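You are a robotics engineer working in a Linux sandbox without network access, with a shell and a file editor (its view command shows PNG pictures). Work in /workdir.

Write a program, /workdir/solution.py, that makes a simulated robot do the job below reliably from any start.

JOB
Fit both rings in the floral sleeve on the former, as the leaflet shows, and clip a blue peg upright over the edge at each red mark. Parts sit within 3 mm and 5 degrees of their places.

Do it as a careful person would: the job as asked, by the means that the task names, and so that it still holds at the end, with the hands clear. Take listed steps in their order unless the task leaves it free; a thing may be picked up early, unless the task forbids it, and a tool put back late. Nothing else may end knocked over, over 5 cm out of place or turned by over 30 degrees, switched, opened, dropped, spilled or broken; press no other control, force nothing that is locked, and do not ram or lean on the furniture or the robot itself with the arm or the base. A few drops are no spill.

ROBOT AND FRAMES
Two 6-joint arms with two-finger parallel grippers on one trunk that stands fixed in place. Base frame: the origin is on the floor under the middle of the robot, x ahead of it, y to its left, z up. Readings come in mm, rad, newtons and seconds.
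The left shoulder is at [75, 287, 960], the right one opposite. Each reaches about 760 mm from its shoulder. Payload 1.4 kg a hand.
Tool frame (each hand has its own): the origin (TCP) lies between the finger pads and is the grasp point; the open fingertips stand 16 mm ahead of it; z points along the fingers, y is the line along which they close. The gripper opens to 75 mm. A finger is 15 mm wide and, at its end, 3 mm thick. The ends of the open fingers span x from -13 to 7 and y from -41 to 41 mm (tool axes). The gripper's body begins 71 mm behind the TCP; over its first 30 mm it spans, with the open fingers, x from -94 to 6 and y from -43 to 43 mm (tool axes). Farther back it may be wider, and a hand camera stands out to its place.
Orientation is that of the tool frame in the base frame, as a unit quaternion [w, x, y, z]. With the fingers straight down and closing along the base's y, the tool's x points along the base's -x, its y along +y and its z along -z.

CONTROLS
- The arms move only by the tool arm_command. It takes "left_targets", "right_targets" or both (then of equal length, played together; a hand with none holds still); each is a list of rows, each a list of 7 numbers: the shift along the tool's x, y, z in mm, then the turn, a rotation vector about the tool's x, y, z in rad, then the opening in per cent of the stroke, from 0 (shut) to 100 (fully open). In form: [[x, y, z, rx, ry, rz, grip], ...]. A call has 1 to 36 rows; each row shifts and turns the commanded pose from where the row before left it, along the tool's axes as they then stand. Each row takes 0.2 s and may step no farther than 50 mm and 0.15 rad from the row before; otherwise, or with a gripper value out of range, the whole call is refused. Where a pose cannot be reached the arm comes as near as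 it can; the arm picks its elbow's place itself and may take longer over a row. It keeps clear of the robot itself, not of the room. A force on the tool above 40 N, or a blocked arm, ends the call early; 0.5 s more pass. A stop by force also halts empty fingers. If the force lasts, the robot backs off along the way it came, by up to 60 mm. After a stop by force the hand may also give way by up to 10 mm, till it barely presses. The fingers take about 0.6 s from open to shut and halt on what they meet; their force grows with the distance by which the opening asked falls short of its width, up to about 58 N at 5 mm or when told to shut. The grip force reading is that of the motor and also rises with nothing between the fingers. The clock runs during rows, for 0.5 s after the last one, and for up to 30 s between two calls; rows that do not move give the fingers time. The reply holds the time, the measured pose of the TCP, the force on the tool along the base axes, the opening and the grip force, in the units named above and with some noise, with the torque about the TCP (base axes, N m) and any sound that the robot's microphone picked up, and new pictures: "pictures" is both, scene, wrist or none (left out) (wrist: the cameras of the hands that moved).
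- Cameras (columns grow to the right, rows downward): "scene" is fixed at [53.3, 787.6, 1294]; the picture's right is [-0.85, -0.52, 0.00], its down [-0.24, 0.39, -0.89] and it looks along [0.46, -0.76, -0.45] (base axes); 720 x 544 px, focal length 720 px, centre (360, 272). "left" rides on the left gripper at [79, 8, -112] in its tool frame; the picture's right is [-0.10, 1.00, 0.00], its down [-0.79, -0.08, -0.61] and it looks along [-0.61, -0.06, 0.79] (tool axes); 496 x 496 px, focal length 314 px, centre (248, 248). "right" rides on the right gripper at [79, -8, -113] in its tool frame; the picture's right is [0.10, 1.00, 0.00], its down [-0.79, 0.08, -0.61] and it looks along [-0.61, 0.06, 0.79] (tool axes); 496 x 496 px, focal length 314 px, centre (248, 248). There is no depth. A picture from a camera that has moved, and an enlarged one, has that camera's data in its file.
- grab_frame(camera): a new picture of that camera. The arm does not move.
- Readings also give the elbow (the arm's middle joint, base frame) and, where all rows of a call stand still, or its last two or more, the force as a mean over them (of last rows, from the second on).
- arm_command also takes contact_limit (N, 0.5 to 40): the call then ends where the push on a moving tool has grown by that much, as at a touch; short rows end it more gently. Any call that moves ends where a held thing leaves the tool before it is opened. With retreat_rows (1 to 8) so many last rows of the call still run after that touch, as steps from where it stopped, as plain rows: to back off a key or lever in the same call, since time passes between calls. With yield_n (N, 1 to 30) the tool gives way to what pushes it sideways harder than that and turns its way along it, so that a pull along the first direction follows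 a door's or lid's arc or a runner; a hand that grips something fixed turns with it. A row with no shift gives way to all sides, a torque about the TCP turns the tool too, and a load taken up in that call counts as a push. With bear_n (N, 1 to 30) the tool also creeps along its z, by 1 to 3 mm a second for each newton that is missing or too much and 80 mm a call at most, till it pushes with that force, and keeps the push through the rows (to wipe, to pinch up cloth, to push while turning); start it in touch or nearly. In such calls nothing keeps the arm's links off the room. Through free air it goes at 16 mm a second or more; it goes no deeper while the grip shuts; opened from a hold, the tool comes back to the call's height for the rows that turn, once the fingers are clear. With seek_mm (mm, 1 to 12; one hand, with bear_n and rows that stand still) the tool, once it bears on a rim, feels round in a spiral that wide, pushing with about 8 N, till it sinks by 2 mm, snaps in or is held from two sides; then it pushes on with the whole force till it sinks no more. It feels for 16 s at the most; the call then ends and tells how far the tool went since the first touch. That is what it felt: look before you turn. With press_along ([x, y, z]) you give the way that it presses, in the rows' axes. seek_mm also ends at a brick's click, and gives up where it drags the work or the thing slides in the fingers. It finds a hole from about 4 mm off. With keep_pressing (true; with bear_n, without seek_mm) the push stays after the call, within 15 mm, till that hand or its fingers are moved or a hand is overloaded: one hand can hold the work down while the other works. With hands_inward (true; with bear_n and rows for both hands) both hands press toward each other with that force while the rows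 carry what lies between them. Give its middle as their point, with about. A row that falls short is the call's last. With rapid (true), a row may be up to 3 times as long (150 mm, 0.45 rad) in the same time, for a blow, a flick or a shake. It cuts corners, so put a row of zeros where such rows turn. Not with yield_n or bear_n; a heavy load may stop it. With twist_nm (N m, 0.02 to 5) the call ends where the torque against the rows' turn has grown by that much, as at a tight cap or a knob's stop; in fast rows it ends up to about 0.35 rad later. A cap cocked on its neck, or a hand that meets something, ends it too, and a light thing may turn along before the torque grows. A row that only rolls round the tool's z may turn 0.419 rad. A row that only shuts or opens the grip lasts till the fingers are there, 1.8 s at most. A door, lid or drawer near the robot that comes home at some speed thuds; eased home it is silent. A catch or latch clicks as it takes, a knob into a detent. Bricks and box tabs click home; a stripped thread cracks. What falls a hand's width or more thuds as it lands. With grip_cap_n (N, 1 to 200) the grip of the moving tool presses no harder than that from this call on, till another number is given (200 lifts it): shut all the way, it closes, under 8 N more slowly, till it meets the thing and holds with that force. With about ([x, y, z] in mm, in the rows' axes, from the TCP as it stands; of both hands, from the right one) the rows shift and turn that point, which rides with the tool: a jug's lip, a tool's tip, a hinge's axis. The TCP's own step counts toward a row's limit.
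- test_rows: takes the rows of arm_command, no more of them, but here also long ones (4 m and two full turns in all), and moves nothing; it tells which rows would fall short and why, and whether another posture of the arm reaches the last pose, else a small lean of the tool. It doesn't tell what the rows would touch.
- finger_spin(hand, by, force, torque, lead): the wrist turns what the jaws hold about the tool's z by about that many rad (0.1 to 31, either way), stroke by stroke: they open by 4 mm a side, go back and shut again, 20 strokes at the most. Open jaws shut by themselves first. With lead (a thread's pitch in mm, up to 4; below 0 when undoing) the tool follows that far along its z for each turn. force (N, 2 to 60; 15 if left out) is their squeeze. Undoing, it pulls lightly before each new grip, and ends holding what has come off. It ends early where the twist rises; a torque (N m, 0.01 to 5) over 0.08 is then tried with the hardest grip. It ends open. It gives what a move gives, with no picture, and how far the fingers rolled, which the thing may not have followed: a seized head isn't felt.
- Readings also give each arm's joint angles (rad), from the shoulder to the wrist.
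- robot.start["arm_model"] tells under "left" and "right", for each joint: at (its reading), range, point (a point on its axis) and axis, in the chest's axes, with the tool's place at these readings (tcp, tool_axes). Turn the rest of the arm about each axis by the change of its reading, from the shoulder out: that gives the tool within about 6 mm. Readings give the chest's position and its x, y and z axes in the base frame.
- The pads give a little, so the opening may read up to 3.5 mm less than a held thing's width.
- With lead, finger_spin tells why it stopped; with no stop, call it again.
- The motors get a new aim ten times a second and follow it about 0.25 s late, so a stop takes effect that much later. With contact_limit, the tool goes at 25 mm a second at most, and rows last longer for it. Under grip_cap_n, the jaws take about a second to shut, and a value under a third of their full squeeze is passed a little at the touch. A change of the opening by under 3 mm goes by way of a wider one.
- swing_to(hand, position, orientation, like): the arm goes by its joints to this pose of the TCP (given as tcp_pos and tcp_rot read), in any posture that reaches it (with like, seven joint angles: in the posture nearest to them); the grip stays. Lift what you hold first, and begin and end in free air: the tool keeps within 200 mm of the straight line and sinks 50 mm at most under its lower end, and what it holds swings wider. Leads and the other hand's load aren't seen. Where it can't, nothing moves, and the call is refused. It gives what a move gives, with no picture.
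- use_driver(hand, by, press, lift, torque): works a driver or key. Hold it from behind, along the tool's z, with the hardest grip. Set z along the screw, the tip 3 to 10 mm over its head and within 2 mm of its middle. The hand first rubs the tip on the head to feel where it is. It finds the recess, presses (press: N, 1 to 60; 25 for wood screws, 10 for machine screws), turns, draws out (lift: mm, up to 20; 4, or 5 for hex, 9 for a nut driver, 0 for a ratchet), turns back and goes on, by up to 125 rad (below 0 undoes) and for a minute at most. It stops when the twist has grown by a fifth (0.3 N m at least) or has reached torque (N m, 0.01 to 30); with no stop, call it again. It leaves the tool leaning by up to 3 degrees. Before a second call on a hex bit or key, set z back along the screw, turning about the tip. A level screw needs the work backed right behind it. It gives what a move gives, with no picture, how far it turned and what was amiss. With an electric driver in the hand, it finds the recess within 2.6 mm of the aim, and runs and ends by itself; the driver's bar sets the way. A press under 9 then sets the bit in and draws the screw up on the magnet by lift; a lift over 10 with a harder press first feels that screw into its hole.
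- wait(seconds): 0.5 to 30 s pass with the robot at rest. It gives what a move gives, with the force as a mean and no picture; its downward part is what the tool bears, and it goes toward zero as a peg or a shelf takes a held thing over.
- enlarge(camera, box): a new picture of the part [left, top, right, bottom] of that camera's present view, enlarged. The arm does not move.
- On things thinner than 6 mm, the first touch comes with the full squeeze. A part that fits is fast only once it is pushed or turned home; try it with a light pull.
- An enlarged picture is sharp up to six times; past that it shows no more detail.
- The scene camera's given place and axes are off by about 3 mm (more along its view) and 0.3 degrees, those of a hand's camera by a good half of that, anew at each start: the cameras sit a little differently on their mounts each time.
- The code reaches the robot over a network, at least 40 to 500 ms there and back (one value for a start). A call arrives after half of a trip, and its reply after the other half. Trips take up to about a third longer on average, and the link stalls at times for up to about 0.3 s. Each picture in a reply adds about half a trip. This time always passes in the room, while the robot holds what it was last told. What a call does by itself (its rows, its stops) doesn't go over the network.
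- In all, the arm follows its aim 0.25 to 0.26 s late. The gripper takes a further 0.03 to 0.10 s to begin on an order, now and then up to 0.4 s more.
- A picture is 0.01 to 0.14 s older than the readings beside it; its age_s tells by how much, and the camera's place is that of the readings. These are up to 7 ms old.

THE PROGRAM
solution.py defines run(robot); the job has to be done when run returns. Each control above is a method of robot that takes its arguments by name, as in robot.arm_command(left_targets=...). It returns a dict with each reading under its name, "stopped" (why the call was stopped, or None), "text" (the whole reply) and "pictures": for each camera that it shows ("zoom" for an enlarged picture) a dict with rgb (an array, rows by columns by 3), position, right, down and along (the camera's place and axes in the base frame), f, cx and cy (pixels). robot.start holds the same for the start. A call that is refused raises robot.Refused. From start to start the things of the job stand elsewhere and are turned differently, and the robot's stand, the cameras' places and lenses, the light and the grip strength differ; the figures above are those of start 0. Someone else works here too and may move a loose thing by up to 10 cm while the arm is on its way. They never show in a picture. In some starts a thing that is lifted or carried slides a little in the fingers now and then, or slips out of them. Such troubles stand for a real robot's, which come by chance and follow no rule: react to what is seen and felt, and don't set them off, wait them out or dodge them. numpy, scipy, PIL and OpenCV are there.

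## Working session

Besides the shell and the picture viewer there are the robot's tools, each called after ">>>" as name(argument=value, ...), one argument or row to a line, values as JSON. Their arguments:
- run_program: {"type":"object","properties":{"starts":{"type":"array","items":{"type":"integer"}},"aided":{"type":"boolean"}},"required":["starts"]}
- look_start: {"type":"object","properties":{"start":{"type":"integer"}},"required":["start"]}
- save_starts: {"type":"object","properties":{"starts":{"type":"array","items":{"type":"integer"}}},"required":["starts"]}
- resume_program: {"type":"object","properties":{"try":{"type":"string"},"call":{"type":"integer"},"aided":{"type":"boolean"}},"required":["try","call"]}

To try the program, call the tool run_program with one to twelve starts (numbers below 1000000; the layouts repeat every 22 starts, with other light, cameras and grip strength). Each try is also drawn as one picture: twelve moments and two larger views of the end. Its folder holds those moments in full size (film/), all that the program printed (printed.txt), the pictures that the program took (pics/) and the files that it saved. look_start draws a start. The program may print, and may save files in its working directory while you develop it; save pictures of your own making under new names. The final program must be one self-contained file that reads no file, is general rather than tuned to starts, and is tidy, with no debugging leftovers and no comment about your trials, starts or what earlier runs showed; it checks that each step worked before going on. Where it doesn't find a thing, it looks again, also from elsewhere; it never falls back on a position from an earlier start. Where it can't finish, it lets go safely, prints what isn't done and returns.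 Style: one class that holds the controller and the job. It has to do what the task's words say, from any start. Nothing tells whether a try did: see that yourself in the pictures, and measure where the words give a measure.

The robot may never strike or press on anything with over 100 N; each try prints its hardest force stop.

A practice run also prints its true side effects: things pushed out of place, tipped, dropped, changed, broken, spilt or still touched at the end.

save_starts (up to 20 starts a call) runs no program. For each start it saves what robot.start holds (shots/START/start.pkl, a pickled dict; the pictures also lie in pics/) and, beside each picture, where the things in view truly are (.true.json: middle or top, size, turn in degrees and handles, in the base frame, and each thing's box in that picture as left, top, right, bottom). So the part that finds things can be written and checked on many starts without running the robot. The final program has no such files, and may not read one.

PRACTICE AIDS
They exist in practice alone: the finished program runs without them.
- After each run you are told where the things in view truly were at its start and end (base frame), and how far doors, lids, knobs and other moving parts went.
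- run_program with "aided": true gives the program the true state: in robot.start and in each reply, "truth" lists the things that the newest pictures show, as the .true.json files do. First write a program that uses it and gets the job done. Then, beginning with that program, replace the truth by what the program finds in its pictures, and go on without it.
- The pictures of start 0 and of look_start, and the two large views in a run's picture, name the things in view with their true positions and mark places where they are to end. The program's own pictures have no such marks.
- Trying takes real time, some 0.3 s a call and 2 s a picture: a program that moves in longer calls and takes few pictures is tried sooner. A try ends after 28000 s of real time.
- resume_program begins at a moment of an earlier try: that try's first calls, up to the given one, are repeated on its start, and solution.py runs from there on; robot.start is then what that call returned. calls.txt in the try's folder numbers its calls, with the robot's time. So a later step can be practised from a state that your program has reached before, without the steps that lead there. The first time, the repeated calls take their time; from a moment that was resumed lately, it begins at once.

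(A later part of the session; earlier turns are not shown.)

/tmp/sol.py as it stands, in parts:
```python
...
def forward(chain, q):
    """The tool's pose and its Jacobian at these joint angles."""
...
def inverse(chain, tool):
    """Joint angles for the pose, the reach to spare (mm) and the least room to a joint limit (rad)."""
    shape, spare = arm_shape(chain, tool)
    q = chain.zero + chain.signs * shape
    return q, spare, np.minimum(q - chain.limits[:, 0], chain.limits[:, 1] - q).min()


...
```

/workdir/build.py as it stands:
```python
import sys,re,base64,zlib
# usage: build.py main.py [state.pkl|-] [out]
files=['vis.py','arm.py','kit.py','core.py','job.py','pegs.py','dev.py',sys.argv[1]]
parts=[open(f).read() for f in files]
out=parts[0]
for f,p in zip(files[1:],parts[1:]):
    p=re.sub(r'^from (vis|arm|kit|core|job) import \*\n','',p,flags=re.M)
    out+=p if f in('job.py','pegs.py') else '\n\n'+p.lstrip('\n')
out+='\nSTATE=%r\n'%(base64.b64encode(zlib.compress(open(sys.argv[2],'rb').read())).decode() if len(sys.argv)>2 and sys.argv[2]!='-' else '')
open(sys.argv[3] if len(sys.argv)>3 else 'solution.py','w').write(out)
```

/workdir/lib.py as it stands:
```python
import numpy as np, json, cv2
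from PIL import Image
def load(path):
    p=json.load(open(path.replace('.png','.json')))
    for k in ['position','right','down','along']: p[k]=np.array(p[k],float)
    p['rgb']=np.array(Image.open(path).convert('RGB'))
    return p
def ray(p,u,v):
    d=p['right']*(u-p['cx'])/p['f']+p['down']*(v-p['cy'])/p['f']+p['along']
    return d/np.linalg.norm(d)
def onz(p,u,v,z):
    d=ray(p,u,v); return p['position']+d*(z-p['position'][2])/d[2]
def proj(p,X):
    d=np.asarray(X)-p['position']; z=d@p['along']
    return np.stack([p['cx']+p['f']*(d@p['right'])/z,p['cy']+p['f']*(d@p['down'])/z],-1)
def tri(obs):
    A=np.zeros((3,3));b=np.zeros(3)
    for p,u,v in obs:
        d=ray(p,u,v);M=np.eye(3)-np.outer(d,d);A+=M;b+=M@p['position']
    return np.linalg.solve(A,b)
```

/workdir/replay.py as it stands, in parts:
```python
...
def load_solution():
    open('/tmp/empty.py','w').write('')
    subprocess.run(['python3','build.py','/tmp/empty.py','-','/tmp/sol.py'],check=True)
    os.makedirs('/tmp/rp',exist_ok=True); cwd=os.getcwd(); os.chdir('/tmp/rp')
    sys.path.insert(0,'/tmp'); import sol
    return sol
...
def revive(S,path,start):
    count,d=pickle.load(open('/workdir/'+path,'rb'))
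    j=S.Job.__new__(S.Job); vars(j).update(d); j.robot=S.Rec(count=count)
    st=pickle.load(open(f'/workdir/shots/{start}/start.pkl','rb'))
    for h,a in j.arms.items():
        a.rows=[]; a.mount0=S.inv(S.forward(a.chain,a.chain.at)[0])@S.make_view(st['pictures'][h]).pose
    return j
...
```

View /tmp/m.png

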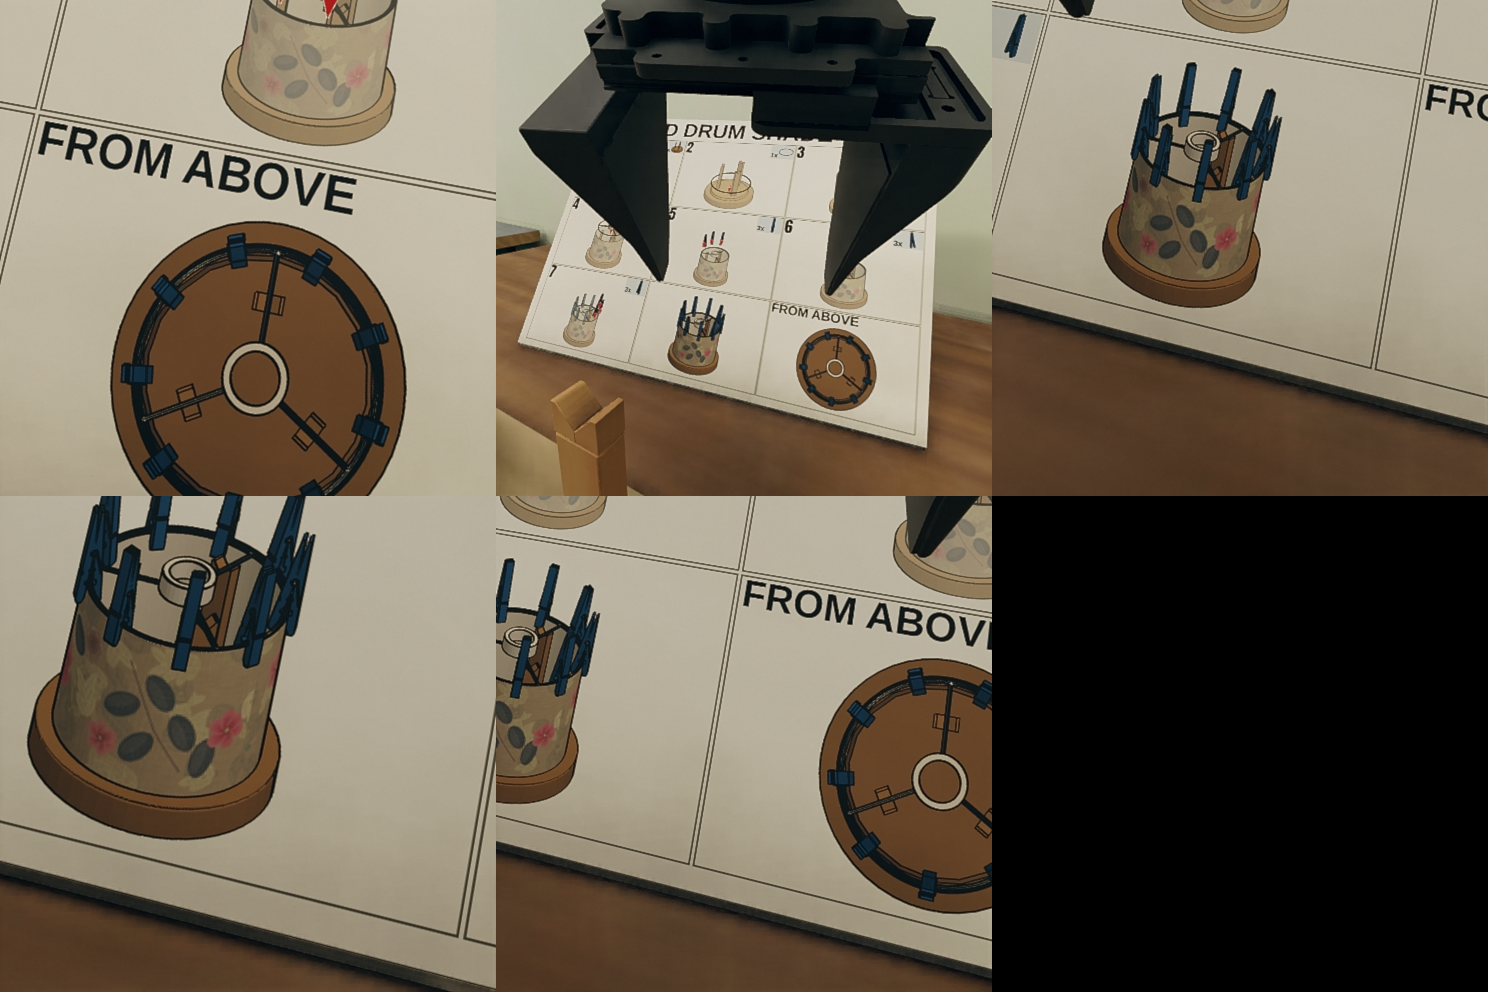

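```bash
cd /workdir && cat replay.py; python3 creep2.py 018_start0 0 2>&1 | head -130
```

```text
import sys,pickle,subprocess,os,time
import numpy as np
def load_solution():
    open('/tmp/empty.py','w').write('')
    subprocess.run(['python3','build.py','/tmp/empty.py','-','/tmp/sol.py'],check=True)
    os.makedirs('/tmp/rp',exist_ok=True); cwd=os.getcwd(); os.chdir('/tmp/rp')
    sys.path.insert(0,'/tmp'); import sol
    return sol
from lib import load
def revive(S,path,start):
    count,d=pickle.load(open('/workdir/'+path,'rb'))
    j=S.Job.__new__(S.Job); vars(j).update(d); j.robot=S.Rec(count=count)
    st=pickle.load(open(f'/workdir/shots/{start}/start.pkl','rb'))
    for h,a in j.arms.items():
        a.rows=[]; a.mount0=S.inv(S.forward(a.chain,a.chain.at)[0])@S.make_view(st['pictures'][h]).pose
    return j
def view_of(S,j,hand,path):
    v=S.make_view(load('/workdir/'+path)); a=j.arms[hand]
    a.q=S.inverse(a.chain,v.pose@S.inv(a.mount0))[0]
    return v
-- state_139_turn_former.pkl
139 196 l [ 0. -0.] [-0. -0.] [0. 0.] turned
-- state_163_clip_peg.pkl
147 216 l [ 0. -0.] [-0. -0.] [0. 0.] 
152 222 l [-0.03  0.06] [0.07 0.09] [0.12 0.04] peg error [-2.68 -0.7  -0.71] [-0.35  0.26 -0.41]
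155 225 l [0.12 0.16] [0.02 0.16] [0.1  0.12] peg error [ 0.31 -0.24  1.98] [-0.41 -0.07  0.03]
157 229 l [0.   0.02] [0.06 0.05] [ 0.05 -0.02] peg seat [ 0.45  1.15 -0.78] [-0.27 -0.15 -0.05]
159 231 l [-0.01  0.03] [0.06 0.05] [ 0.08 -0.04] peg seat [ 0.91 -0.2  -0.08] [-0.54 -0.02  0.18]
163 235 l [0.17 0.56] [0.2  0.55] [0.26 0.48] peg placed 4 [-0.01 -0.33  0.77] [-0.48 -0.59 -0.46] 0.93
-- state_173_turn_former.pkl
173 258 r [ 0. -0.] [-0.    0.01] [ 0. -0.] turned
-- state_196_clip_peg.pkl
184 278 r [nan nan] [nan nan] [nan nan] 
187 282 r [nan nan] [nan nan] [nan nan] peg error [-1.69  0.56 -0.25] [-0.22  0.38 -0.8 ]
190 285 r [nan nan] [nan nan] [nan nan] peg error [ 0.06  1.11 -2.57] [ 0.02  0.35 -0.67]
192 289 r [nan nan] [nan nan] [nan nan] peg seat [0.16 0.17 0.48] [-0.31  0.38 -0.7 ]
196 292 r [nan nan] [nan nan] [nan nan] peg placed 5 [ 0.06  0.4  -0.73] [-0.2  -0.12 -2.71] 0.86
-- state_227_clip_peg.pkl
207 320 l [ 0. -0.] [0. 0.] [-0.  0.] 
213 327 l [ 0.19 -0.19] [ 0.13 -0.2 ] [ 0.18 -0.2 ] peg error [-2.26 -0.24 -3.13] [0.13 0.3  0.09]
218 332 l [ 0.33 -0.1 ] [ 0.2  -0.13] [ 0.27 -0.18] peg error [ 0.26  1.3  -0.4 ] [0.09 0.19 0.63]
220 336 l [ 0.32 -0.05] [ 0.2  -0.11] [ 0.29 -0.17] peg seat [ 0.36  3.63 -1.16] [0.24 0.11 0.7 ]
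223 339 l [0.43 0.01] [ 0.26 -0.08] [ 0.34 -0.18] peg seat [0.43 0.42 0.98] [-0.59 -0.01  0.42]
227 343 l [0.39 0.05] [0.3  0.01] [0.25 0.02] peg placed 6 [0.06 0.39 0.18] [-0.68 -0.54 -0.44] 0.81
-- state_240_turn_former.pkl
240 364 l [-0.  0.] [ 0. -0.] [0. 0.] turned
-- state_282_clip_peg.pkl
249 384 l [-0.  0.] [-0. -0.] [0. 0.] 
255 390 l [0.1  0.01] [ 0.04 -0.04] [ 0.04 -0.02] peg error [-0.51 -1.41 -1.67] [-0.15  0.25 -0.4 ]
257 394 l [-0.07  0.08] [-0.02  0.04] [0.01 0.06] peg seat [-1.22 -4.6   2.7 ] [-1.12  0.24 -1.12]
260 398 l [-0.07 -0.1 ] [-0.06 -0.11] [-0.07 -0.11] peg seat [ 0.18 -2.3   4.05] [-0.71  0.14 -0.86]
266 404 l [0.27 0.25] [0.23 0.19] [0.18 0.25] peg placed 7 [-0.17 -2.83  2.38] [-0.93 -0.1  -1.63] 0.9
273 413 l [0.21 0.19] [ 0.08 -0.  ] [0.11 0.04] peg seat [ 0.66 -1.35  2.03] [-0.32 -1.56 -2.28]
276 416 l [0.25 0.2 ] [0.17 0.05] [0.17 0.02] peg seat [ 1.6   2.06 -3.01] [ 0.59 -0.17 -0.73]
282 422 l [0.72 0.65] [0.57 0.55] [0.53 0.66] peg placed 7 [ 0.16  0.35 -1.19] [ 0.    1.05 -0.26] 0.87
-- state_294_turn_former.pkl
294 448 r [-0. -0.] [-0.01  0.  ] [-0.  0.] turned
-- state_316_clip_peg.pkl
303 469 r [nan nan] [nan nan] [nan nan] 
307 474 r [nan nan] [nan nan] [nan nan] peg error [ 0.04 -0.21  0.81] [-0.31  0.42 -0.4 ]
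309 478 r [nan nan] [nan nan] [nan nan] peg seat [ 1.89  1.52 -1.38] [-0.12  0.18 -0.85]
312 481 r [nan nan] [nan nan] [nan nan] peg seat [0.49 0.39 0.44] [-0.94  0.14 -0.67]
316 485 r [nan nan] [nan nan] [nan nan] peg placed 8 [-0.18  1.4   0.89] [-1.17 -0.16 -2.73] 0.8
-- state_344_clip_peg.pkl
326 510 l [-0.  0.] [-0.  0.] [ 0. -0.] 
329 514 l [ 0.   -0.03] [ 0.03 -0.04] [-0.03 -0.07] peg error [-1.18  0.71 -3.25] [ 0.45  0.1  -0.24]
334 520 l [ 0.03 -0.08] [ 0.08 -0.09] [-0.02 -0.1 ] peg error [-0.25 -0.43 -0.06] [-0.06  0.14  0.07]
336 524 l [0.13 0.03] [0.15 0.05] [ 0.11 -0.04] peg seat [-0.08 -0.52 -2.05] [-0.01  0.    0.16]
339 527 l [0.12 0.01] [0.17 0.05] [ 0.16 -0.08] peg seat [ 0.04 -1.44  0.51] [-0.37  0.05  0.13]
344 532 l [0.76 0.57] [0.67 0.51] [0.63 0.38] peg placed 0 [0.26 0.22 0.91] [-0.03  0.56 -0.4 ] 0.81
-- state_355_turn_former.pkl
355 550 l [-0. -0.] [-0.01 -0.01] [0. 0.] turned
-- state_389_clip_peg.pkl
375 588 l [-0. -0.] [-0.01 -0.01] [0. 0.] 
378 591 l [nan nan] [-0.05 -0.1 ] [-0.01 -0.02] peg error [-0.74  1.27  1.11] [ 0.43  0.01 -0.5 ]
380 595 l [nan nan] [ 0.32 -0.63] [ 0.29 -0.03] peg seat [ 0.06  0.96 -4.71] [ 0.73 -0.18 -0.95]
383 599 l [nan nan] [ 0.35 -0.37] [0.47 0.22] peg seat [ 0.6   0.12 -1.26] [ 0.4   0.2  -0.69]
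389 605 l [nan nan] [0.84 0.5 ] [0.74 1.17] peg placed 1 [ 1.31 -0.07 -0.7 ] [ 0.68  1.54 -1.26] 0.95
-- state_403_turn_former.pkl
403 632 r [0. 0.] [0. 0.] [-0. -0.] turned
-- state_472_clip_peg.pkl
413 656 r [nan nan] [nan nan] [nan nan] 
418 661 r [nan nan] [nan nan] [nan nan] peg error [-1.28  1.64 -2.28] [ 0.3   0.05 -0.61]
423 667 r [nan nan] [nan nan] [nan nan] peg error [ 0.84  0.99 -5.79] [ 0.15 -0.31 -0.13]
428 672 r [nan nan] [nan nan] [nan nan] peg error [-1.44 -0.81  2.39] [-0.86  0.31 -0.47]
432 676 r [nan nan] [nan nan] [nan nan] peg error [-0.18 -0.38  0.31] [-0.72  0.27 -0.42]
434 681 r [nan nan] [nan nan] [nan nan] peg seat [ 1.56  1.21 -3.08] [-0.76  0.05 -0.9 ]
437 684 r [nan nan] [nan nan] [nan nan] peg seat [ 0.46 -0.75  0.99] [-1.91  0.2  -0.89]
441 688 r [nan nan] [nan nan] [nan nan] peg placed 2 [ 0.38 -0.76  2.02] [-2.64  0.4  -2.32] 0.79
448 698 r [nan nan] [nan nan] [nan nan] peg seat [ 0.71 -1.44  1.59] [-2.45  0.03 -4.03]
451 701 r [nan nan] [nan nan] [nan nan] peg seat [ 1.55  1.19 -3.06] [-0.17  0.38 -1.6 ]
457 707 r [nan nan] [nan nan] [nan nan] peg placed 2 [ 1.58  1.1  -3.89] [-0.57  1.08 -2.48] 0.73
465 718 r [nan nan] [nan nan] [nan nan] peg seat [ 3.04  0.2  -4.18] [-0.63 -1.52 -2.62]
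468 721 r [nan nan] [nan nan] [nan nan] peg seat [ 1.05  0.72 -0.34] [-0.97  0.03 -1.25]
472 725 r [nan nan] [nan nan] [nan nan] peg placed 2 [0.52 0.92 2.16] [-0.17  0.71 -2.38] 0.78
-- state_544_clip_peg.pkl
492 766 l [-0. -0.] [ 0. -0.] [-0.  0.] 
498 773 l [0.48 0.19] [nan nan] [0.35 0.81] peg error [ 0.16  2.1  -2.3 ] [ 0.55  0.43 -0.42]
502 777 l [0.55 0.07] [nan nan] [0.3  0.71] peg error [ 0.33  0.17 -0.7 ] [-0.01  0.21 -0.4 ]
504 782 l [0.29 0.21] [nan nan] [0.25 0.53] peg seat [-0.64 -0.75  2.91] [-0.09  0.27 -0.09]
507 785 l [0.46 0.21] [nan nan] [0.33 0.52] peg seat [-0.26 -1.69  5.98] [-0.64 -0.11 -0.04]
513 791 l [0.48 0.43] [nan nan] [0.43 0.5 ] peg placed 3 [ 0.3  -1.96  4.08] [-0.19  0.1  -1.7 ] 0.81
520 800 l [0.47 0.4 ] [nan nan] [0.46 0.51] peg seat [ 0.55 -2.05  3.59] [-0.6  -0.21 -1.65]
523 804 l [0.69 0.66] [nan nan] [0.59 0.78] peg seat [-0.78 -0.59  0.78] [-0.59 -0.15 -0.26]
527 808 l [0.78 0.85] [nan nan] [0.49 0.89] peg placed 3 [ 0.51 -0.73  2.55] [-0.07  0.54 -1.34] 0.77
535 819 l [0.5  0.71] [nan nan] [0.45 0.48] peg seat [-0.01 -0.75  2.62] [-0.67  0.67 -1.58]
538 822 l [1.   0.82] [nan nan] [0.72 0.42] peg seat [-0.48 -1.02  3.45] [-1.17 -0.35 -0.66]
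544 828 l [0.67 3.23] [nan nan] [-0.01  2.13] peg placed 3 [ 0.49 -1.08  3.13] [-1.18  0.5  -0.83] 0.74
```

```bash
cd /workdir && sed -n '/#### clip_peg/,$p' runs/018_start0/log.txt | head -120 | cut -c1-220
```

```text
[139 t196] ##### clip_peg right 4
[139 t196] fetch right 8 52.0 -80.0
[141 t204]   L52r sc0.70 [ 5.4 -5.8  2.7][-1.8 -1.4  0.9] board:55/0.87
[142 t206]    settled 0 [-1.3  0.7  0.2] [ 0.4  0.6 -0.2]
[143 t208] grip 6.2 57.9
[146 t216]   L53r sc0.71 [-0.9 -1.1 -1.4][-0.1  0.3  0.3] board:96/0.96 former:115/0.87 sleeve:86/0.81 spoked:208/0.88
[146 t216]   L53r sc0.59 [ 0.9  0.8 -0.5][ 1.5 -0.5 -0.2] load:75/0.71
[147 t216]   L54l sc0.70 [-0.6 -0.2 -0.2][-0.1 -0.   0.3] board:81/0.99 former:224/0.88 sleeve:242/0.93 spoked:335/0.80
[147 t216]   L54l sc0.79 [ 0.1  0.6 -0.6][-0.6  0.8  0.6] load:62/0.98
[150 t222]    settled 2 [-0.2  1.  -0.8] [ 0.5 -0.1  0. ]
[151 t222]   L55r sc0.72 [ 1.8 -2.4 -0.9][-0.2 -0.  -0.3] board:88/0.94 former:123/0.89 sleeve:88/0.86 spoked:213/0.92
[151 t222]   L55r sc0.58 [ 0.3 -0.   0. ][-0.  -0.1  0. ] load:73/0.71
[152 t222]   L56l sc0.71 [ 0.1  0.3 -0.1][-0.   0.   0.1] board:77/0.99 former:217/0.88 sleeve:236/0.94 spoked:319/0.83
[152 t222]   L56l sc0.79 [-0.   0.3 -0.3][ 0.   0.1 -0.1] load:62/0.98
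[152 t222] peg error [-2.68 -0.7  -0.71] [-0.35  0.26 -0.41]
[153 t225]    settled 1 [ 0.4 -0.2 -1.6] [ 0.3 -0.   0.1]
[154 t225]   L57r sc0.73 [0.1 0.8 0.5][ 0.2 -0.   0.2] board:96/0.96 former:104/0.87 sleeve:85/0.86 spoked:203/0.92
[154 t225]   L57r sc0.59 [ 0.2 -0.   0.1][ 0. -0.  0.] load:73/0.74
[155 t225]   L58l sc0.71 [ 0.1  0.2 -0. ][-0.  0.  0.] board:78/0.99 former:219/0.88 sleeve:236/0.92 spoked:323/0.81
[155 t225]   L58l sc0.79 [ 0.   0.3 -0.3][ 0.   0.1 -0.1] load:63/0.98
[155 t225] peg error [ 0.31 -0.24  1.98] [-0.41 -0.07  0.03]
[157 t229]   L59l sc0.71 [0.1 0.2 0.1][-0.  0.  0.] board:33/1.00 former:199/0.91 sleeve:205/0.92 spoked:258/0.81
[157 t229]   L59l sc0.72 [-1.2 -0.6 -0.7][-0.1  0.2 -0.2] load:59/0.97
[157 t229] peg seat [ 0.45  1.15 -0.78] [-0.27 -0.15 -0.05]
[158 t231]    settled 1 [-1.1  0.2  0.3] [ 0.6  0.1 -0.5]
[159 t231]   L60l sc0.71 [0.1 0.2 0.1][-0.   0.   0.1] board:32/1.00 former:199/0.90 sleeve:205/0.93 spoked:255/0.82
[159 t231]   L60l sc0.76 [ 0.1 -0.1  0.2][-0.   0.  -0.2] load:58/0.97
[159 t231] peg seat [ 0.91 -0.2  -0.08] [-0.54 -0.02  0.18]
[162 t235]   L61r sc0.72 [0.4 0.7 2.3][ 0.2 -0.3  0.1] board:97/0.97 former:83/0.88 sleeve:79/0.73 spoked:175/0.96 8:99/0.96
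[163 t235]   L62l sc0.72 [ 0.1  0.2 -0.2][-0. -0.  0.] board:79/1.00 former:192/0.92 sleeve:231/0.92 spoked:303/0.84 8:75/0.93
[163 t235] peg placed 4 [-0.01 -0.33  0.77] [-0.48 -0.59 -0.46] 0.93
[163 t235] placed spoked [ 0.22 -0.24  0.14] 0.11 303 0.84
[163 t235] placed sleeve [0.06 0.3  0.44] 0.59 231 0.92
[163 t235] === saved clip_peg
[163 t235] ##### turn_former left -1 2.09
[164 t242] turn left -1 -170.19 120.0 46.0
[166 t246]   L63l sc0.66 [-0.3 -0.3 -3.1][0.6 0.5 0.2] board:39/0.95 former:201/0.86 sleeve:185/0.88 spoked:301/0.81
[166 t246]    settled 0 [-1.5 -1.3 -2.2] [0.9 0.5 0.6]
[168 t250]    settled 1 [-0.4  0.6  0.4] [ 0.3  0.3 -0.4]
[169 t251] grip 17.9
[173 t258]   L64r sc0.68 [-0.  -2.1 -2.9][-0.2  0.2 -0.1] board:137/0.96 former:349/0.88 sleeve:296/0.83 spoked:438/0.87
[173 t258]   L65r sc0.70 [ 0.  -2.2 -2.8][-0.2  0.2 -0.1] board:137/0.97 former:347/0.89 sleeve:297/0.85 spoked:438/0.87
[173 t258] turned former [0.2 0.7 0. ] -120.46 -120.65
[173 t258] placed spoked [-0.21 -0.23  0.57] 0.1 438 0.87
[173 t258] placed sleeve [-0.31 -0.75  0.3 ] 0.26 297 0.85
[173 t258] === saved turn_former
[173 t258] ##### clip_peg left 5
[173 t258] fetch left 0 46.0 -85.0
[175 t264]   L66l sc0.78 [-0.4  0.4  0.1][-0.2 -0.2 -0. ] board:253/0.95
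[179 t270]    settled 3 [ 0.5 -1.6  0.7] [-0.  -0.2 -0. ]
[180 t271] grip 6.5 58.2
[183 t278]   L67l sc0.69 [-0.2  1.   0.3][-0.   0.1  0.2] board:25/1.00 former:138/0.80 sleeve:89/0.80 spoked:284/0.90
[183 t278]   L67l sc0.60 [0.8 0.7 0.8][ 1.3 -0.6 -0.4] load:54/0.76
[184 t278]   L68r sc0.69 [ 0.1  0.  -0.3][ 0.1  0.  -0. ] board:42/0.98 former:223/0.88 sleeve:199/0.86 spoked:439/0.85
[184 t278]   L68r sc0.72 [-0.9 -0.1  0.5][-0.1  0.2 -1.5] load:48/0.94
[185 t282]    settled 0 [-0.2 -0.1  1.2] [ 0.1 -0.1  0.2]
[186 t282]   L69l sc0.69 [ 0.1 -1.7  0.9][-0.1 -0.2 -0.2] board:24/1.00 former:143/0.84 sleeve:93/0.82 spoked:273/0.88
[186 t282]   L69l sc0.59 [-0.  -0.2  0.2][-0.2  0.1 -0. ] load:55/0.76
[187 t282]   L70r sc0.70 [ 0.2  0.2 -0.3][-0.  0.  0.] board:46/0.96 former:223/0.91 sleeve:200/0.90 spoked:439/0.85
[187 t282]   L70r sc0.76 [-0.3 -0.  -0. ][ 0.  -0.1 -0.4] load:48/0.96
[187 t282] peg error [-1.69  0.56 -0.25] [-0.22  0.38 -0.8 ]
[188 t285]    settled 1 [-0.5 -0.9  2.2] [-0.  -0.1  0.4]
[189 t285]   L71l sc0.69 [-0.  -0.4 -0.2][-0.  0. -0.] board:24/1.00 former:150/0.81 sleeve:97/0.85 spoked:269/0.89
[189 t285]   L71l sc0.55 [ 0.1 -0.1  0.2][-0.3  0.  -0. ] load:62/0.71
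[190 t285]   L72r sc0.70 [ 0.   0.2 -0.2][-0.  0.  0.] board:47/0.94 former:223/0.88 sleeve:200/0.89 spoked:439/0.86
[190 t285]   L72r sc0.73 [-0.  -0.1 -0.4][ 0.  -0.1 -0.2] load:48/0.92
[190 t285] peg error [ 0.06  1.11 -2.57] [ 0.02  0.35 -0.67]
[192 t289]   L73r sc0.70 [ 0.1 -0.1 -0.1][-0.  0.  0.] board:48/0.96 former:224/0.88 sleeve:200/0.86 spoked:439/0.86
[192 t289]   L73r sc0.74 [0.2 0.  0.1][ 0.  -0.1 -0.2] load:38/0.89
[192 t289] peg seat [0.16 0.17 0.48] [-0.31  0.38 -0.7 ]
[195 t292]   L74l sc0.67 [-0.3  0.1  0.2][ 0. -0.  0.] board:25/1.00 former:152/0.81 sleeve:96/0.80 spoked:267/0.89 0:93/0.85
[196 t292]   L75r sc0.69 [ 0.  -0.  -0.2][-0.   0.1 -0. ] board:43/1.00 former:224/0.87 sleeve:196/0.85 spoked:438/0.86 0:49/0.86
[196 t292] peg placed 5 [ 0.06  0.4  -0.73] [-0.2  -0.12 -2.71] 0.86
[196 t292] placed spoked [-0.2  -0.18  0.32] 0.09 438 0.86
[196 t292] placed sleeve [-0.3  -1.14  0.06] 0.13 196 0.85
[196 t292] === saved clip_peg
[196 t292] ##### clip_peg right 6
[197 t298] fetch right 7 50.0 -80.0
[199 t306]   L76r sc0.71 [ 1.4 -0.   1. ][-0.  -0.3  0.1] board:86/0.90
[202 t310]    settled 2 [ 0.7  1.2 -1.2] [-0.4  0.1  0. ]
[203 t311] grip 5.7 57.7
[206 t320]   L77r sc0.70 [-1.9  0.6 -0.2][-0.1  0.1  0.1] board:158/0.93 former:106/0.84 sleeve:71/0.82 spoked:294/0.93
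[206 t320]   L77r sc0.65 [0.7 1.9 2.2][ 2.8  0.4 -0.2] load:63/0.86
[207 t320]   L78l sc0.69 [-0.5 -0.1 -0.2][-0.1 -0.1 -0. ] board:101/1.00 former:278/0.89 sleeve:229/0.92 spoked:486/0.83
[207 t320]   L78l sc0.69 [-0.3 -0.3  0. ][-0.6  0.5 -0.5] load:57/0.88
[211 t327]    settled 3 [ 0.3  0.7 -0.4] [ 0.2 -0.2 -0.2]
[212 t327]   L79r sc0.68 [ 1.4 -1.9 -3.2][-0.3  0.2 -0.3] board:159/0.90 former:120/0.83 sleeve:85/0.88 spoked:317/0.89
[212 t327]   L79r sc0.61 [ 0.2 -0.   0.1][-0.1 -0.1  0. ] load:62/0.77
[213 t327]   L80l sc0.69 [-0.2  0.5 -0.1][ 0.1 -0.   0. ] board:93/1.00 former:279/0.91 sleeve:215/0.90 spoked:466/0.82
[213 t327]   L80l sc0.70 [ 0.3  0.6 -0.5][0.  0.  0.1] load:54/0.85
[213 t327] peg error [-2.26 -0.24 -3.13] [0.13 0.3  0.09]
[216 t332]    settled 3 [-0.6 -1.9  0.9] [-0.2  0.2 -0.5]
[217 t332]   L81r sc0.69 [0.6 0.4 0.4][ 0.1 -0.  -0. ] board:165/0.89 former:114/0.86 sleeve:83/0.84 spoked:315/0.91
[217 t332]   L81r sc0.62 [0.1 0.1 0. ][-0.2 -0.2  0.3] load:68/0.84
[218 t332]   L82l sc0.69 [-0.1  0.2 -0.1][ 0. -0. -0.] board:96/0.99 former:278/0.92 sleeve:215/0.90 spoked:470/0.82
[218 t332]   L82l sc0.72 [ 0.1 -0.1  0.1][ 0.  -0.1 -0.2] load:53/0.87
[218 t332] peg error [ 0.26  1.3  -0.4 ] [0.09 0.19 0.63]
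[220 t336]   L83l sc0.70 [-0.1  0.3  0. ][ 0. -0. -0.] board:77/1.00 former:265/0.92 sleeve:201/0.92 spoked:418/0.85
[220 t336]   L83l sc0.67 [-1.  -0.7 -0.3][-0.1  0.1 -0. ] load:50/0.90
[220 t336] peg seat [ 0.36  3.63 -1.16] [0.24 0.11 0.7 ]
[222 t339]    settled 2 [-0.3 -0.4 -0.9] [ 0.6  0.  -0.4]
[223 t339]   L84l sc0.72 [-0.1  0.2  0. ][ 0. -0. -0.] board:81/1.00 former:266/0.94 sleeve:200/0.92 spoked:421/0.86
[223 t339]   L84l sc0.71 [ 0.1 -0.1  0.1][-0.1  0.   0. ] load:51/0.90
[223 t339] peg seat [0.43 0.42 0.98] [-0.59 -0.01  0.42]
[226 t343]   L85r sc0.69 [0.2 0.  1.4][ 0.  -0.1  0. ] board:154/0.91 former:107/0.80 sleeve:74/0.81 spoked:309/0.87 7:99/0.92
[227 t343]   L86l sc0.71 [0.1 0.2 0.1][ 0.  0. -0.] board:97/1.00 former:278/0.92 sleeve:209/0.91 spoked:442/0.86 7:70/0.81
[227 t343] peg placed 6 [0.06 0.39 0.18] [-0.68 -0.54 -0.44] 0.81
[227 t343] placed spoked [ 0.19 -0.34  0.1 ] 0.38 442 0.86
[227 t343] placed sleeve [-0.52  0.22  0.71] 0.44 209 0.91
[227 t343] === saved clip_peg
[227 t343] ##### turn_former right 0 3.32
[227 t343] turn right 0 -120.31 190.0 46.0
[229 t348]   L87r sc0.42 [-1.  -1.2 -3.5][-0.3  0.5  0.2] board:159/0.66 former:178/0.70 sleeve:201/0.79 spoked:306/0.41
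[232 t352]    settled 3 [-3.4 -1.6  0.1] [0.1 0.1 0.5]
[235 t356]    settled 2 [ 1.5 -4.7 -2.4] [-0.5 -0.3  0.3]
[236 t357] grip 17.8
[240 t364]   L88l sc0.70 [-0.2  0.2  0.5][ 0.   0.1 -0. ] board:137/0.94 former:255/0.93 sleeve:254/0.93 spoked:417/0.86
[240 t364]   L89l sc0.72 [-0.3  0.3  0.2][ 0.  0. -0.] board:137/0.94 former:253/0.92 sleeve:256/0.94 spoked:408/0.88
[240 t364] turned former [-1.53  1.35 -0.  ] -170.33 -170.12
[240 t364] placed spoked [ 0.69 -1.02 -0.32] 0.17 408 0.88
```

```bash
cd /workdir && cat > sa.py <<'EOF'
from replay import *
S=load_solution(); from sol import *
run,start=sys.argv[1],int(sys.argv[2])
import glob
f=sorted(glob.glob(f'/workdir/runs/{run}/state_*'))[0]
j=revive(S,f[9:],start)
d=np.loadtxt(f'/workdir/runs/{run}/sends.txt')
lo,hi=int(sys.argv[3]),int(sys.argv[4])
for r,h in ((1,'right'),):
    e=d[d[:,1]==r]; ch=j.arms[h].chain
    for a,b in zip(e[:-1],e[1:]):
        if not lo<=b[0]<=hi: continue
        da=(b[4:10]-a[4:10])*1e3; dq=(b[10:16]-a[10:16])*1e3; l0=(a[4:10]-a[10:16])*1e3; l1=(b[4:10]-b[10:16])*1e3
        sp=inverse(ch,forward(ch,b[4:10])[0])[1]
        f=lambda v:' '.join(f'{x:5.0f}' for x in v)
        print(f'{int(b[0]):3d} n{int(b[2]):2d} sp{sp:4.0f} | da {f(da)} | dq {f(dq)} | lead {f(l1)}')
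EOF
python3 sa.py 018_start0 0 140 345
```

```text
140 n23 sp 135 | da  -483  -280   685   427   547  1162 | dq  -484  -315   679   426   550  1160 | lead     5    14    -1     7     6    13
142 n 3 sp 138 | da     4    47    17   -19   -49    32 | dq     5    43    16   -14   -31    40 | lead     4    18    -0     3   -11     5
143 n 1 sp 138 | da     0     0     0     0     0     0 | dq    -1     0     0     2    -5     0 | lead     5    18    -0     1    -6     5
144 n 3 sp 129 | da     0   -82   -51    90     0     0 | dq     1   -48   -48    91    -0     0 | lead     4   -16    -4    -1    -6     5
145 n27 sp  22 | da   496   361  -857  -457  -856 -1627 | dq   502   337  -862  -446  -857 -1618 | lead    -2     9     2   -11    -5    -5
148 n 1 sp  27 | da    18   -43    58   -48    36    -5 | dq    12   -10    50   -39    29    -1 | lead     3   -24    10   -21     1    -8
149 n 1 sp  27 | da     0     2     0     1     0    -1 | dq     0    -7    10    -9    -0     1 | lead     3   -15     0   -11     2   -11
150 n 1 sp  27 | da     0     0     0    -6     0    -1 | dq     0    -2     6   -12     0    -8 | lead     3   -13    -6    -4     1    -4
153 n 1 sp  27 | da     0    -8     0    13   -22     0 | dq     2    -5    -0     4   -10     1 | lead     1   -16    -5     5   -10    -5
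156 n 5 sp  37 | da     0    -9   120  -113     0     0 | dq     0    -7   105   -96    -0    -0 | lead     1   -18     9   -12   -10    -4
158 n 1 sp  37 | da     0     0     0    -5     0    -4 | dq    -1     0     1    -7    -7    -7 | lead     1   -18     9   -10    -3    -2
160 n 1 sp  37 | da     0     0     0     0     0     0 | dq    -0    -1     1    -0    -0    -1 | lead     2   -18     8   -10    -3    -1
161 n 3 sp  27 | da     0    36  -119   113     0     0 | dq    -0    -4   -91    87    -4    -1 | lead     2    22   -20    16     1    -0
164 n17 sp  33 | da  -823  -417    76  1017  -773 -1117 | dq  -818  -383    50  1029  -762 -1113 | lead    -2   -12     5     5   -11    -4
198 n32 sp 119 | da   373   159   664  -420  1589  2851 | dq   366   135   662  -413  1570  2841 | lead     4    11     7    -2     8     6
200 n 3 sp 126 | da   -10    36    39   -68   -18     3 | dq    -3    36    36   -62    -1     7 | lead    -2    11    10    -9    -8     2
201 n 1 sp 126 | da    14   -34     0     0     0    -8 | dq     9    -6    -0     0    -2    -2 | lead     3   -17    10    -9    -7    -5
202 n 1 sp 126 | da   -23     0     0     0   -10    -3 | dq   -13    -6     6    -4    -7    -5 | lead    -7   -11     3    -4    -9    -3
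203 n 1 sp 126 | da     0     0     0     0     0     0 | dq    -3    -1    -1     1    -2    -2 | lead    -4   -11     4    -5    -7    -1
204 n 3 sp 116 | da     0   -47   -58    96     0     0 | dq    -1   -41   -53    91    -0    -2 | lead    -3   -16    -1    -0    -7     1
205 n26 sp  16 | da   417   349  -865  -458  -951 -1842 | dq   417   333  -893  -442  -956 -1838 | lead    -2    -1    27   -17    -1    -3
208 n 2 sp  20 | da    18   -33    55   -40    37   -34 | dq    10   -12    75   -46    29   -29 | lead     6   -21     7   -11     7    -7
209 n 1 sp  20 | da     0     0     0    -3   -21    -1 | dq     3    -1     1    -4    -8    -5 | lead     3   -20     6   -10    -6    -3
210 n 1 sp  20 | da     0    -2     0    15    17     0 | dq    -1    -2    -0    14     4    -1 | lead     4   -20     6    -9     7    -3
211 n 1 sp  20 | da     0     0     0   -18     3     0 | dq     2    -1     0   -16     7    -1 | lead     3   -18     5   -10     3    -1
214 n 1 sp  20 | da     0    -6     0    16   -21     8 | dq     0    -1     4     9   -12     7 | lead     2   -23     2    -4    -6    -1
215 n 1 sp  20 | da     0    -3     0   -17     0    -5 | dq     1    -6     0   -13    -3    -4 | lead     2   -20     1    -8    -3    -2
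216 n 1 sp  20 | da     0     0     0    15    12     0 | dq    -0    -2     3     9     5    -2 | lead     2   -18    -2    -2     4    -0
219 n 5 sp  30 | da     0   -17   123  -102     0     0 | dq     0   -19   123  -100    -1     0 | lead     2   -15    -2    -5     5    -1
221 n 1 sp  31 | da     0     0    19   -29     1    11 | dq    -1    -0     9   -20     0     7 | lead     3   -15     9   -14     6     4
222 n 1 sp  31 | da     0     0     0    -5     0     4 | dq     2    -2    -2     0     1     1 | lead     1   -13    10   -18     5     7
224 n 1 sp  31 | da     0     0     0     0     0     0 | dq    -0     0    -1    -5     4     2 | lead     1   -14    11   -13     1     6
225 n 3 sp  20 | da     0    42  -143   122     0     0 | dq    -1    24  -143   115    -2    -2 | lead     2     4    11    -6     3     7
228 n 8 sp  20 | da  -239   112     3    67  -351  -237 | dq  -236   107    21    58  -348  -227 | lead    -0    10    -8     3    -1    -2
230 n 2 sp  20 | da    17   -37     0   -25     9    -2 | dq    10    -5   -12    -7     2    -3 | lead     7   -22     4   -15     6    -1
231 n 1 sp  22 | da     0    -1    26     0     9     8 | dq     4   -14    40   -19    10     3 | lead     3   -10   -10     4     5     3
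232 n 1 sp  22 | da   -23    26     0     0   -16     2 | dq   -14    -0     2     3    -7     2 | lead    -6    17   -13     0    -4     3
233 n 4 sp  29 | da     0     2    92   -87     0     0 | dq    -2    13    80  -104    -5    -0 | lead    -4     5    -1    18     1     3
234 n 2 sp  26 | da    24     0   -37    23     6    -8 | dq    15    -4   -18    28     4    -2 | lead     6     9   -20    13     2    -3
235 n 1 sp  26 | da   -24     8     0    -8     4     0 | dq   -11    11   -28    11     7    -1 | lead    -7     7     7    -6    -1    -2
236 n 1 sp  26 | da     0     0     0     0     0     0 | dq     0     2    -2     3    -7     1 | lead    -8     5     9    -9     6    -3
237 n13 sp  37 | da   242   -66   124  -101   792   835 | dq   231   -80   152  -110   782   815 | lead     4    18   -18    -1    17    17
238 n 1 sp  37 | da     0     0     0     0     0     0 | dq    -0     0    -2     0     2     4 | lead     4    18   -17    -1    15    13
239 n 3 sp  28 | da     0   -47   -96   112     0     0 | dq     1   -13  -126   117     8     5 | lead     3   -16    14    -6     7     8
241 n21 sp 103 | da  -309  -197   619   650   527  1444 | dq  -315  -222   625   637   533  1440 | lead    10     9     8     7     1    12
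243 n 3 sp 109 | da   -16    32    36   -67     8    -0 | dq    -6    30    42   -66     5     2 | lead    -1    10     2     7     4    10
244 n 1 sp 109 | da    18   -40     0     3     2    -6 | dq     9    -7    -2    10    -2     0 | lead     8   -23     3    -0     8     5
245 n 1 sp 109 | da     0     0     0     0     0     0 | dq     1     0     0    -1     2    -0 | lead     7   -23     3     0     6     5
246 n 3 sp 100 | da     0   -39   -54    81     0     0 | dq     3   -43   -44    74     2     1 | lead     4   -19    -7     7     4     4
247 n25 sp  29 | da   338   164  -593  -797  -861 -1884 | dq   340   177  -628  -775  -853 -1875 | lead     2   -33    28   -15    -3    -5
250 n 2 sp  35 | da    12     1    70   -80    35    -7 | dq    11    -2    77   -75    28    -3 | lead     4   -29    21   -19     4    -9
251 n 1 sp  35 | da     0     6     0    24     5     1 | dq     1    -6    16     5     2     0 | lead     2   -18     5    -0     6    -8
252 n 1 sp  35 | da     0    -5     0   -32     5    -1 | dq    -0    -1    -4   -16     3    -7 | lead     3   -22     9   -16     8    -2
253 n 1 sp  35 | da     0     0     0    24     1     8 | dq     0    -1    -0     7     4     3 | lead     2   -21     9     1     5     4
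256 n 4 sp  43 | da     0    36    73   -91     0     0 | dq    -0     4    67   -84     0     2 | lead     3    11    15    -6     5     2
258 n 1 sp  43 | da     0   -35     0    31   -18    -9 | dq     1    -2    -2    30   -10    -3 | lead     2   -22    17    -5    -2    -4
259 n 1 sp  43 | da     0     0    -0   -25    10    -2 | dq    -0     0    -0   -17     3    -0 | lead     2   -22    17   -13     5    -6
261 n 1 sp  43 | da     0     0     0    16     0    -4 | dq     0    -0     3    14     2    -4 | lead     2   -22    14   -11     2    -6
262 n 1 sp  43 | da     0     0     4   -22     0     0 | dq    -0    -0    -1   -20     1    -0 | lead     2   -22    19   -12     1    -6
263 n 1 sp  43 | da     0     0     0     0     0     0 | dq     0     0    -0    -1    -0    -0 | lead     2   -22    20   -11     1    -6
264 n 3 sp  31 | da     0    34  -124   104     0     0 | dq     1    -2  -105    85     2    -2 | lead     1    14     0     8    -1    -4
267 n 3 sp  35 | da    -4   -41    45   -31   -10    35 | dq    -4    -6    52   -24   -12    25 | lead     1   -21    -7     1     1     5
269 n 3 sp  44 | da   -12    35    88   -91   -10     3 | dq   -10     5    80   -88    -9     7 | lead    -2     9     1    -2     0     1
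270 n 1 sp  44 | da     0   -41     0   -14    -9    -9 | dq     1   -14     5   -10    -0    -6 | lead    -3   -18    -4    -6    -8    -2
271 n 1 sp  46 | da     0     0    24    -8     0     9 | dq    -1    -6    19   -12    -1     3 | lead    -2   -12     1    -3    -7     4
272 n 1 sp  46 | da     0     0     0     0     0     0 | dq     0    -2    12    -6     0    -0 | lead    -3   -10   -11     3    -7     4
274 n 1 sp  46 | da     0     0     0     3    -8   -46 | dq     0    -1     1     0    -9   -33 | lead    -3    -9   -12     6    -7    -9
275 n 1 sp  50 | da     0     0    29     0    -2    -5 | dq    -0     1     6     7    -4    -5 | lead    -3   -10    11    -1    -4    -9
277 n 1 sp  50 | da    -8   -12     0   -19   -12    -8 | dq    -4    -2     7   -10   -10    -5 | lead    -7   -19     4   -10    -6   -11
278 n 1 sp  50 | da     0     0     0    -7    13    -2 | dq    -1    -2     5    -5     0    -1 | lead    -6   -18    -1   -12     7   -12
279 n 1 sp  50 | da     0     0     0     0     0     0 | dq     0    -0    -0    -7     2    -0 | lead    -6   -18    -1    -5     5   -12
280 n 3 sp  40 | da     0   -11   -90    93     0     0 | dq    -3   -11   -86    89    -0    -3 | lead    -4   -17    -5    -0     5    -9
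283 n17 sp  31 | da  -805  -332   -98  1165  -772 -1101 | dq  -805  -340  -101  1157  -756 -1097 | lead    -3    -9    -2     8   -11   -14
318 n34 sp  91 | da   518   274   512  -183  1555  3071 | dq   513   253   504  -169  1535  3053 | lead     2    13     6    -7    10     4
320 n 3 sp  97 | da   -11    33    36   -68    -2     2 | dq    -5    34    34   -72     0     1 | lead    -3    12     8    -3     7     5
321 n 1 sp  97 | da     0   -38     0     3   -16   -20 | dq    -1    -7     3     2    -4   -14 | lead    -2   -20     6    -1    -5    -0
322 n 1 sp  97 | da     0     0     0     0     0     0 | dq    -0    -7     1    -2     0    -1 | lead    -1   -13     5     0    -5     0
323 n 3 sp  87 | da     0   -42   -62    81     0     0 | dq    -0   -36   -56    80    -0    -0 | lead    -1   -19    -2     2    -5     1
324 n23 sp  17 | da   257   199  -673  -683  -931 -2060 | dq   258   208  -689  -665  -926 -2053 | lead    -3   -28    15   -16   -10    -6
327 n 2 sp  24 | da    18   -26   106   -82    28   -20 | dq    14   -29   107   -86    18   -17 | lead     2   -25    14   -12     1    -9
330 n 1 sp  24 | da     0     1     0    -0   -14     0 | dq    -0    -2     4    -3    -8    -4 | lead     2   -22     9   -10    -5    -5
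331 n 1 sp  24 | da     0    -3     0    -3     0    15 | dq     1    -1     1    -1     1     6 | lead     2   -24     9   -12    -6     4
332 n 1 sp  24 | da     0    -2     0    -1     0   -13 | dq    -1    -2    -5     1    -2    -4 | lead     3   -24    14   -14    -4    -5
335 n 5 sp  33 | da     0    -9   102   -90     0     0 | dq     1    -6   100   -92    -2    -0 | lead     2   -27    15   -12    -3    -5
337 n 1 sp  33 | da     0     0     0    14     0    11 | dq     0    -3     2     7    -0     5 | lead     2   -23    13    -6    -3     0
338 n 1 sp  33 | da     0    -1     0   -15     0   -12 | dq     0     0    -2   -11    -0    -5 | lead     1   -25    15   -10    -2    -7
340 n 1 sp  33 | da     0     0     0    12    11    11 | dq     0    -2     3     1     6     4 | lead     1   -23    11     0     3     1
341 n 1 sp  33 | da     0     0     0     0     0     0 | dq    -1    -2    -2     9    -1    -0 | lead     2   -21    13    -9     4     1
342 n 3 sp  21 | da     0    50  -146   115     0     0 | dq     0    19  -124    92    -0    -0 | lead     2     9    -9    15     5     1
345 n 8 sp  19 | da  -234   125   -20    76  -337  -236 | dq  -228   141   -48   113  -323  -227 | lead    -4    -6    19   -23   -10    -8
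```

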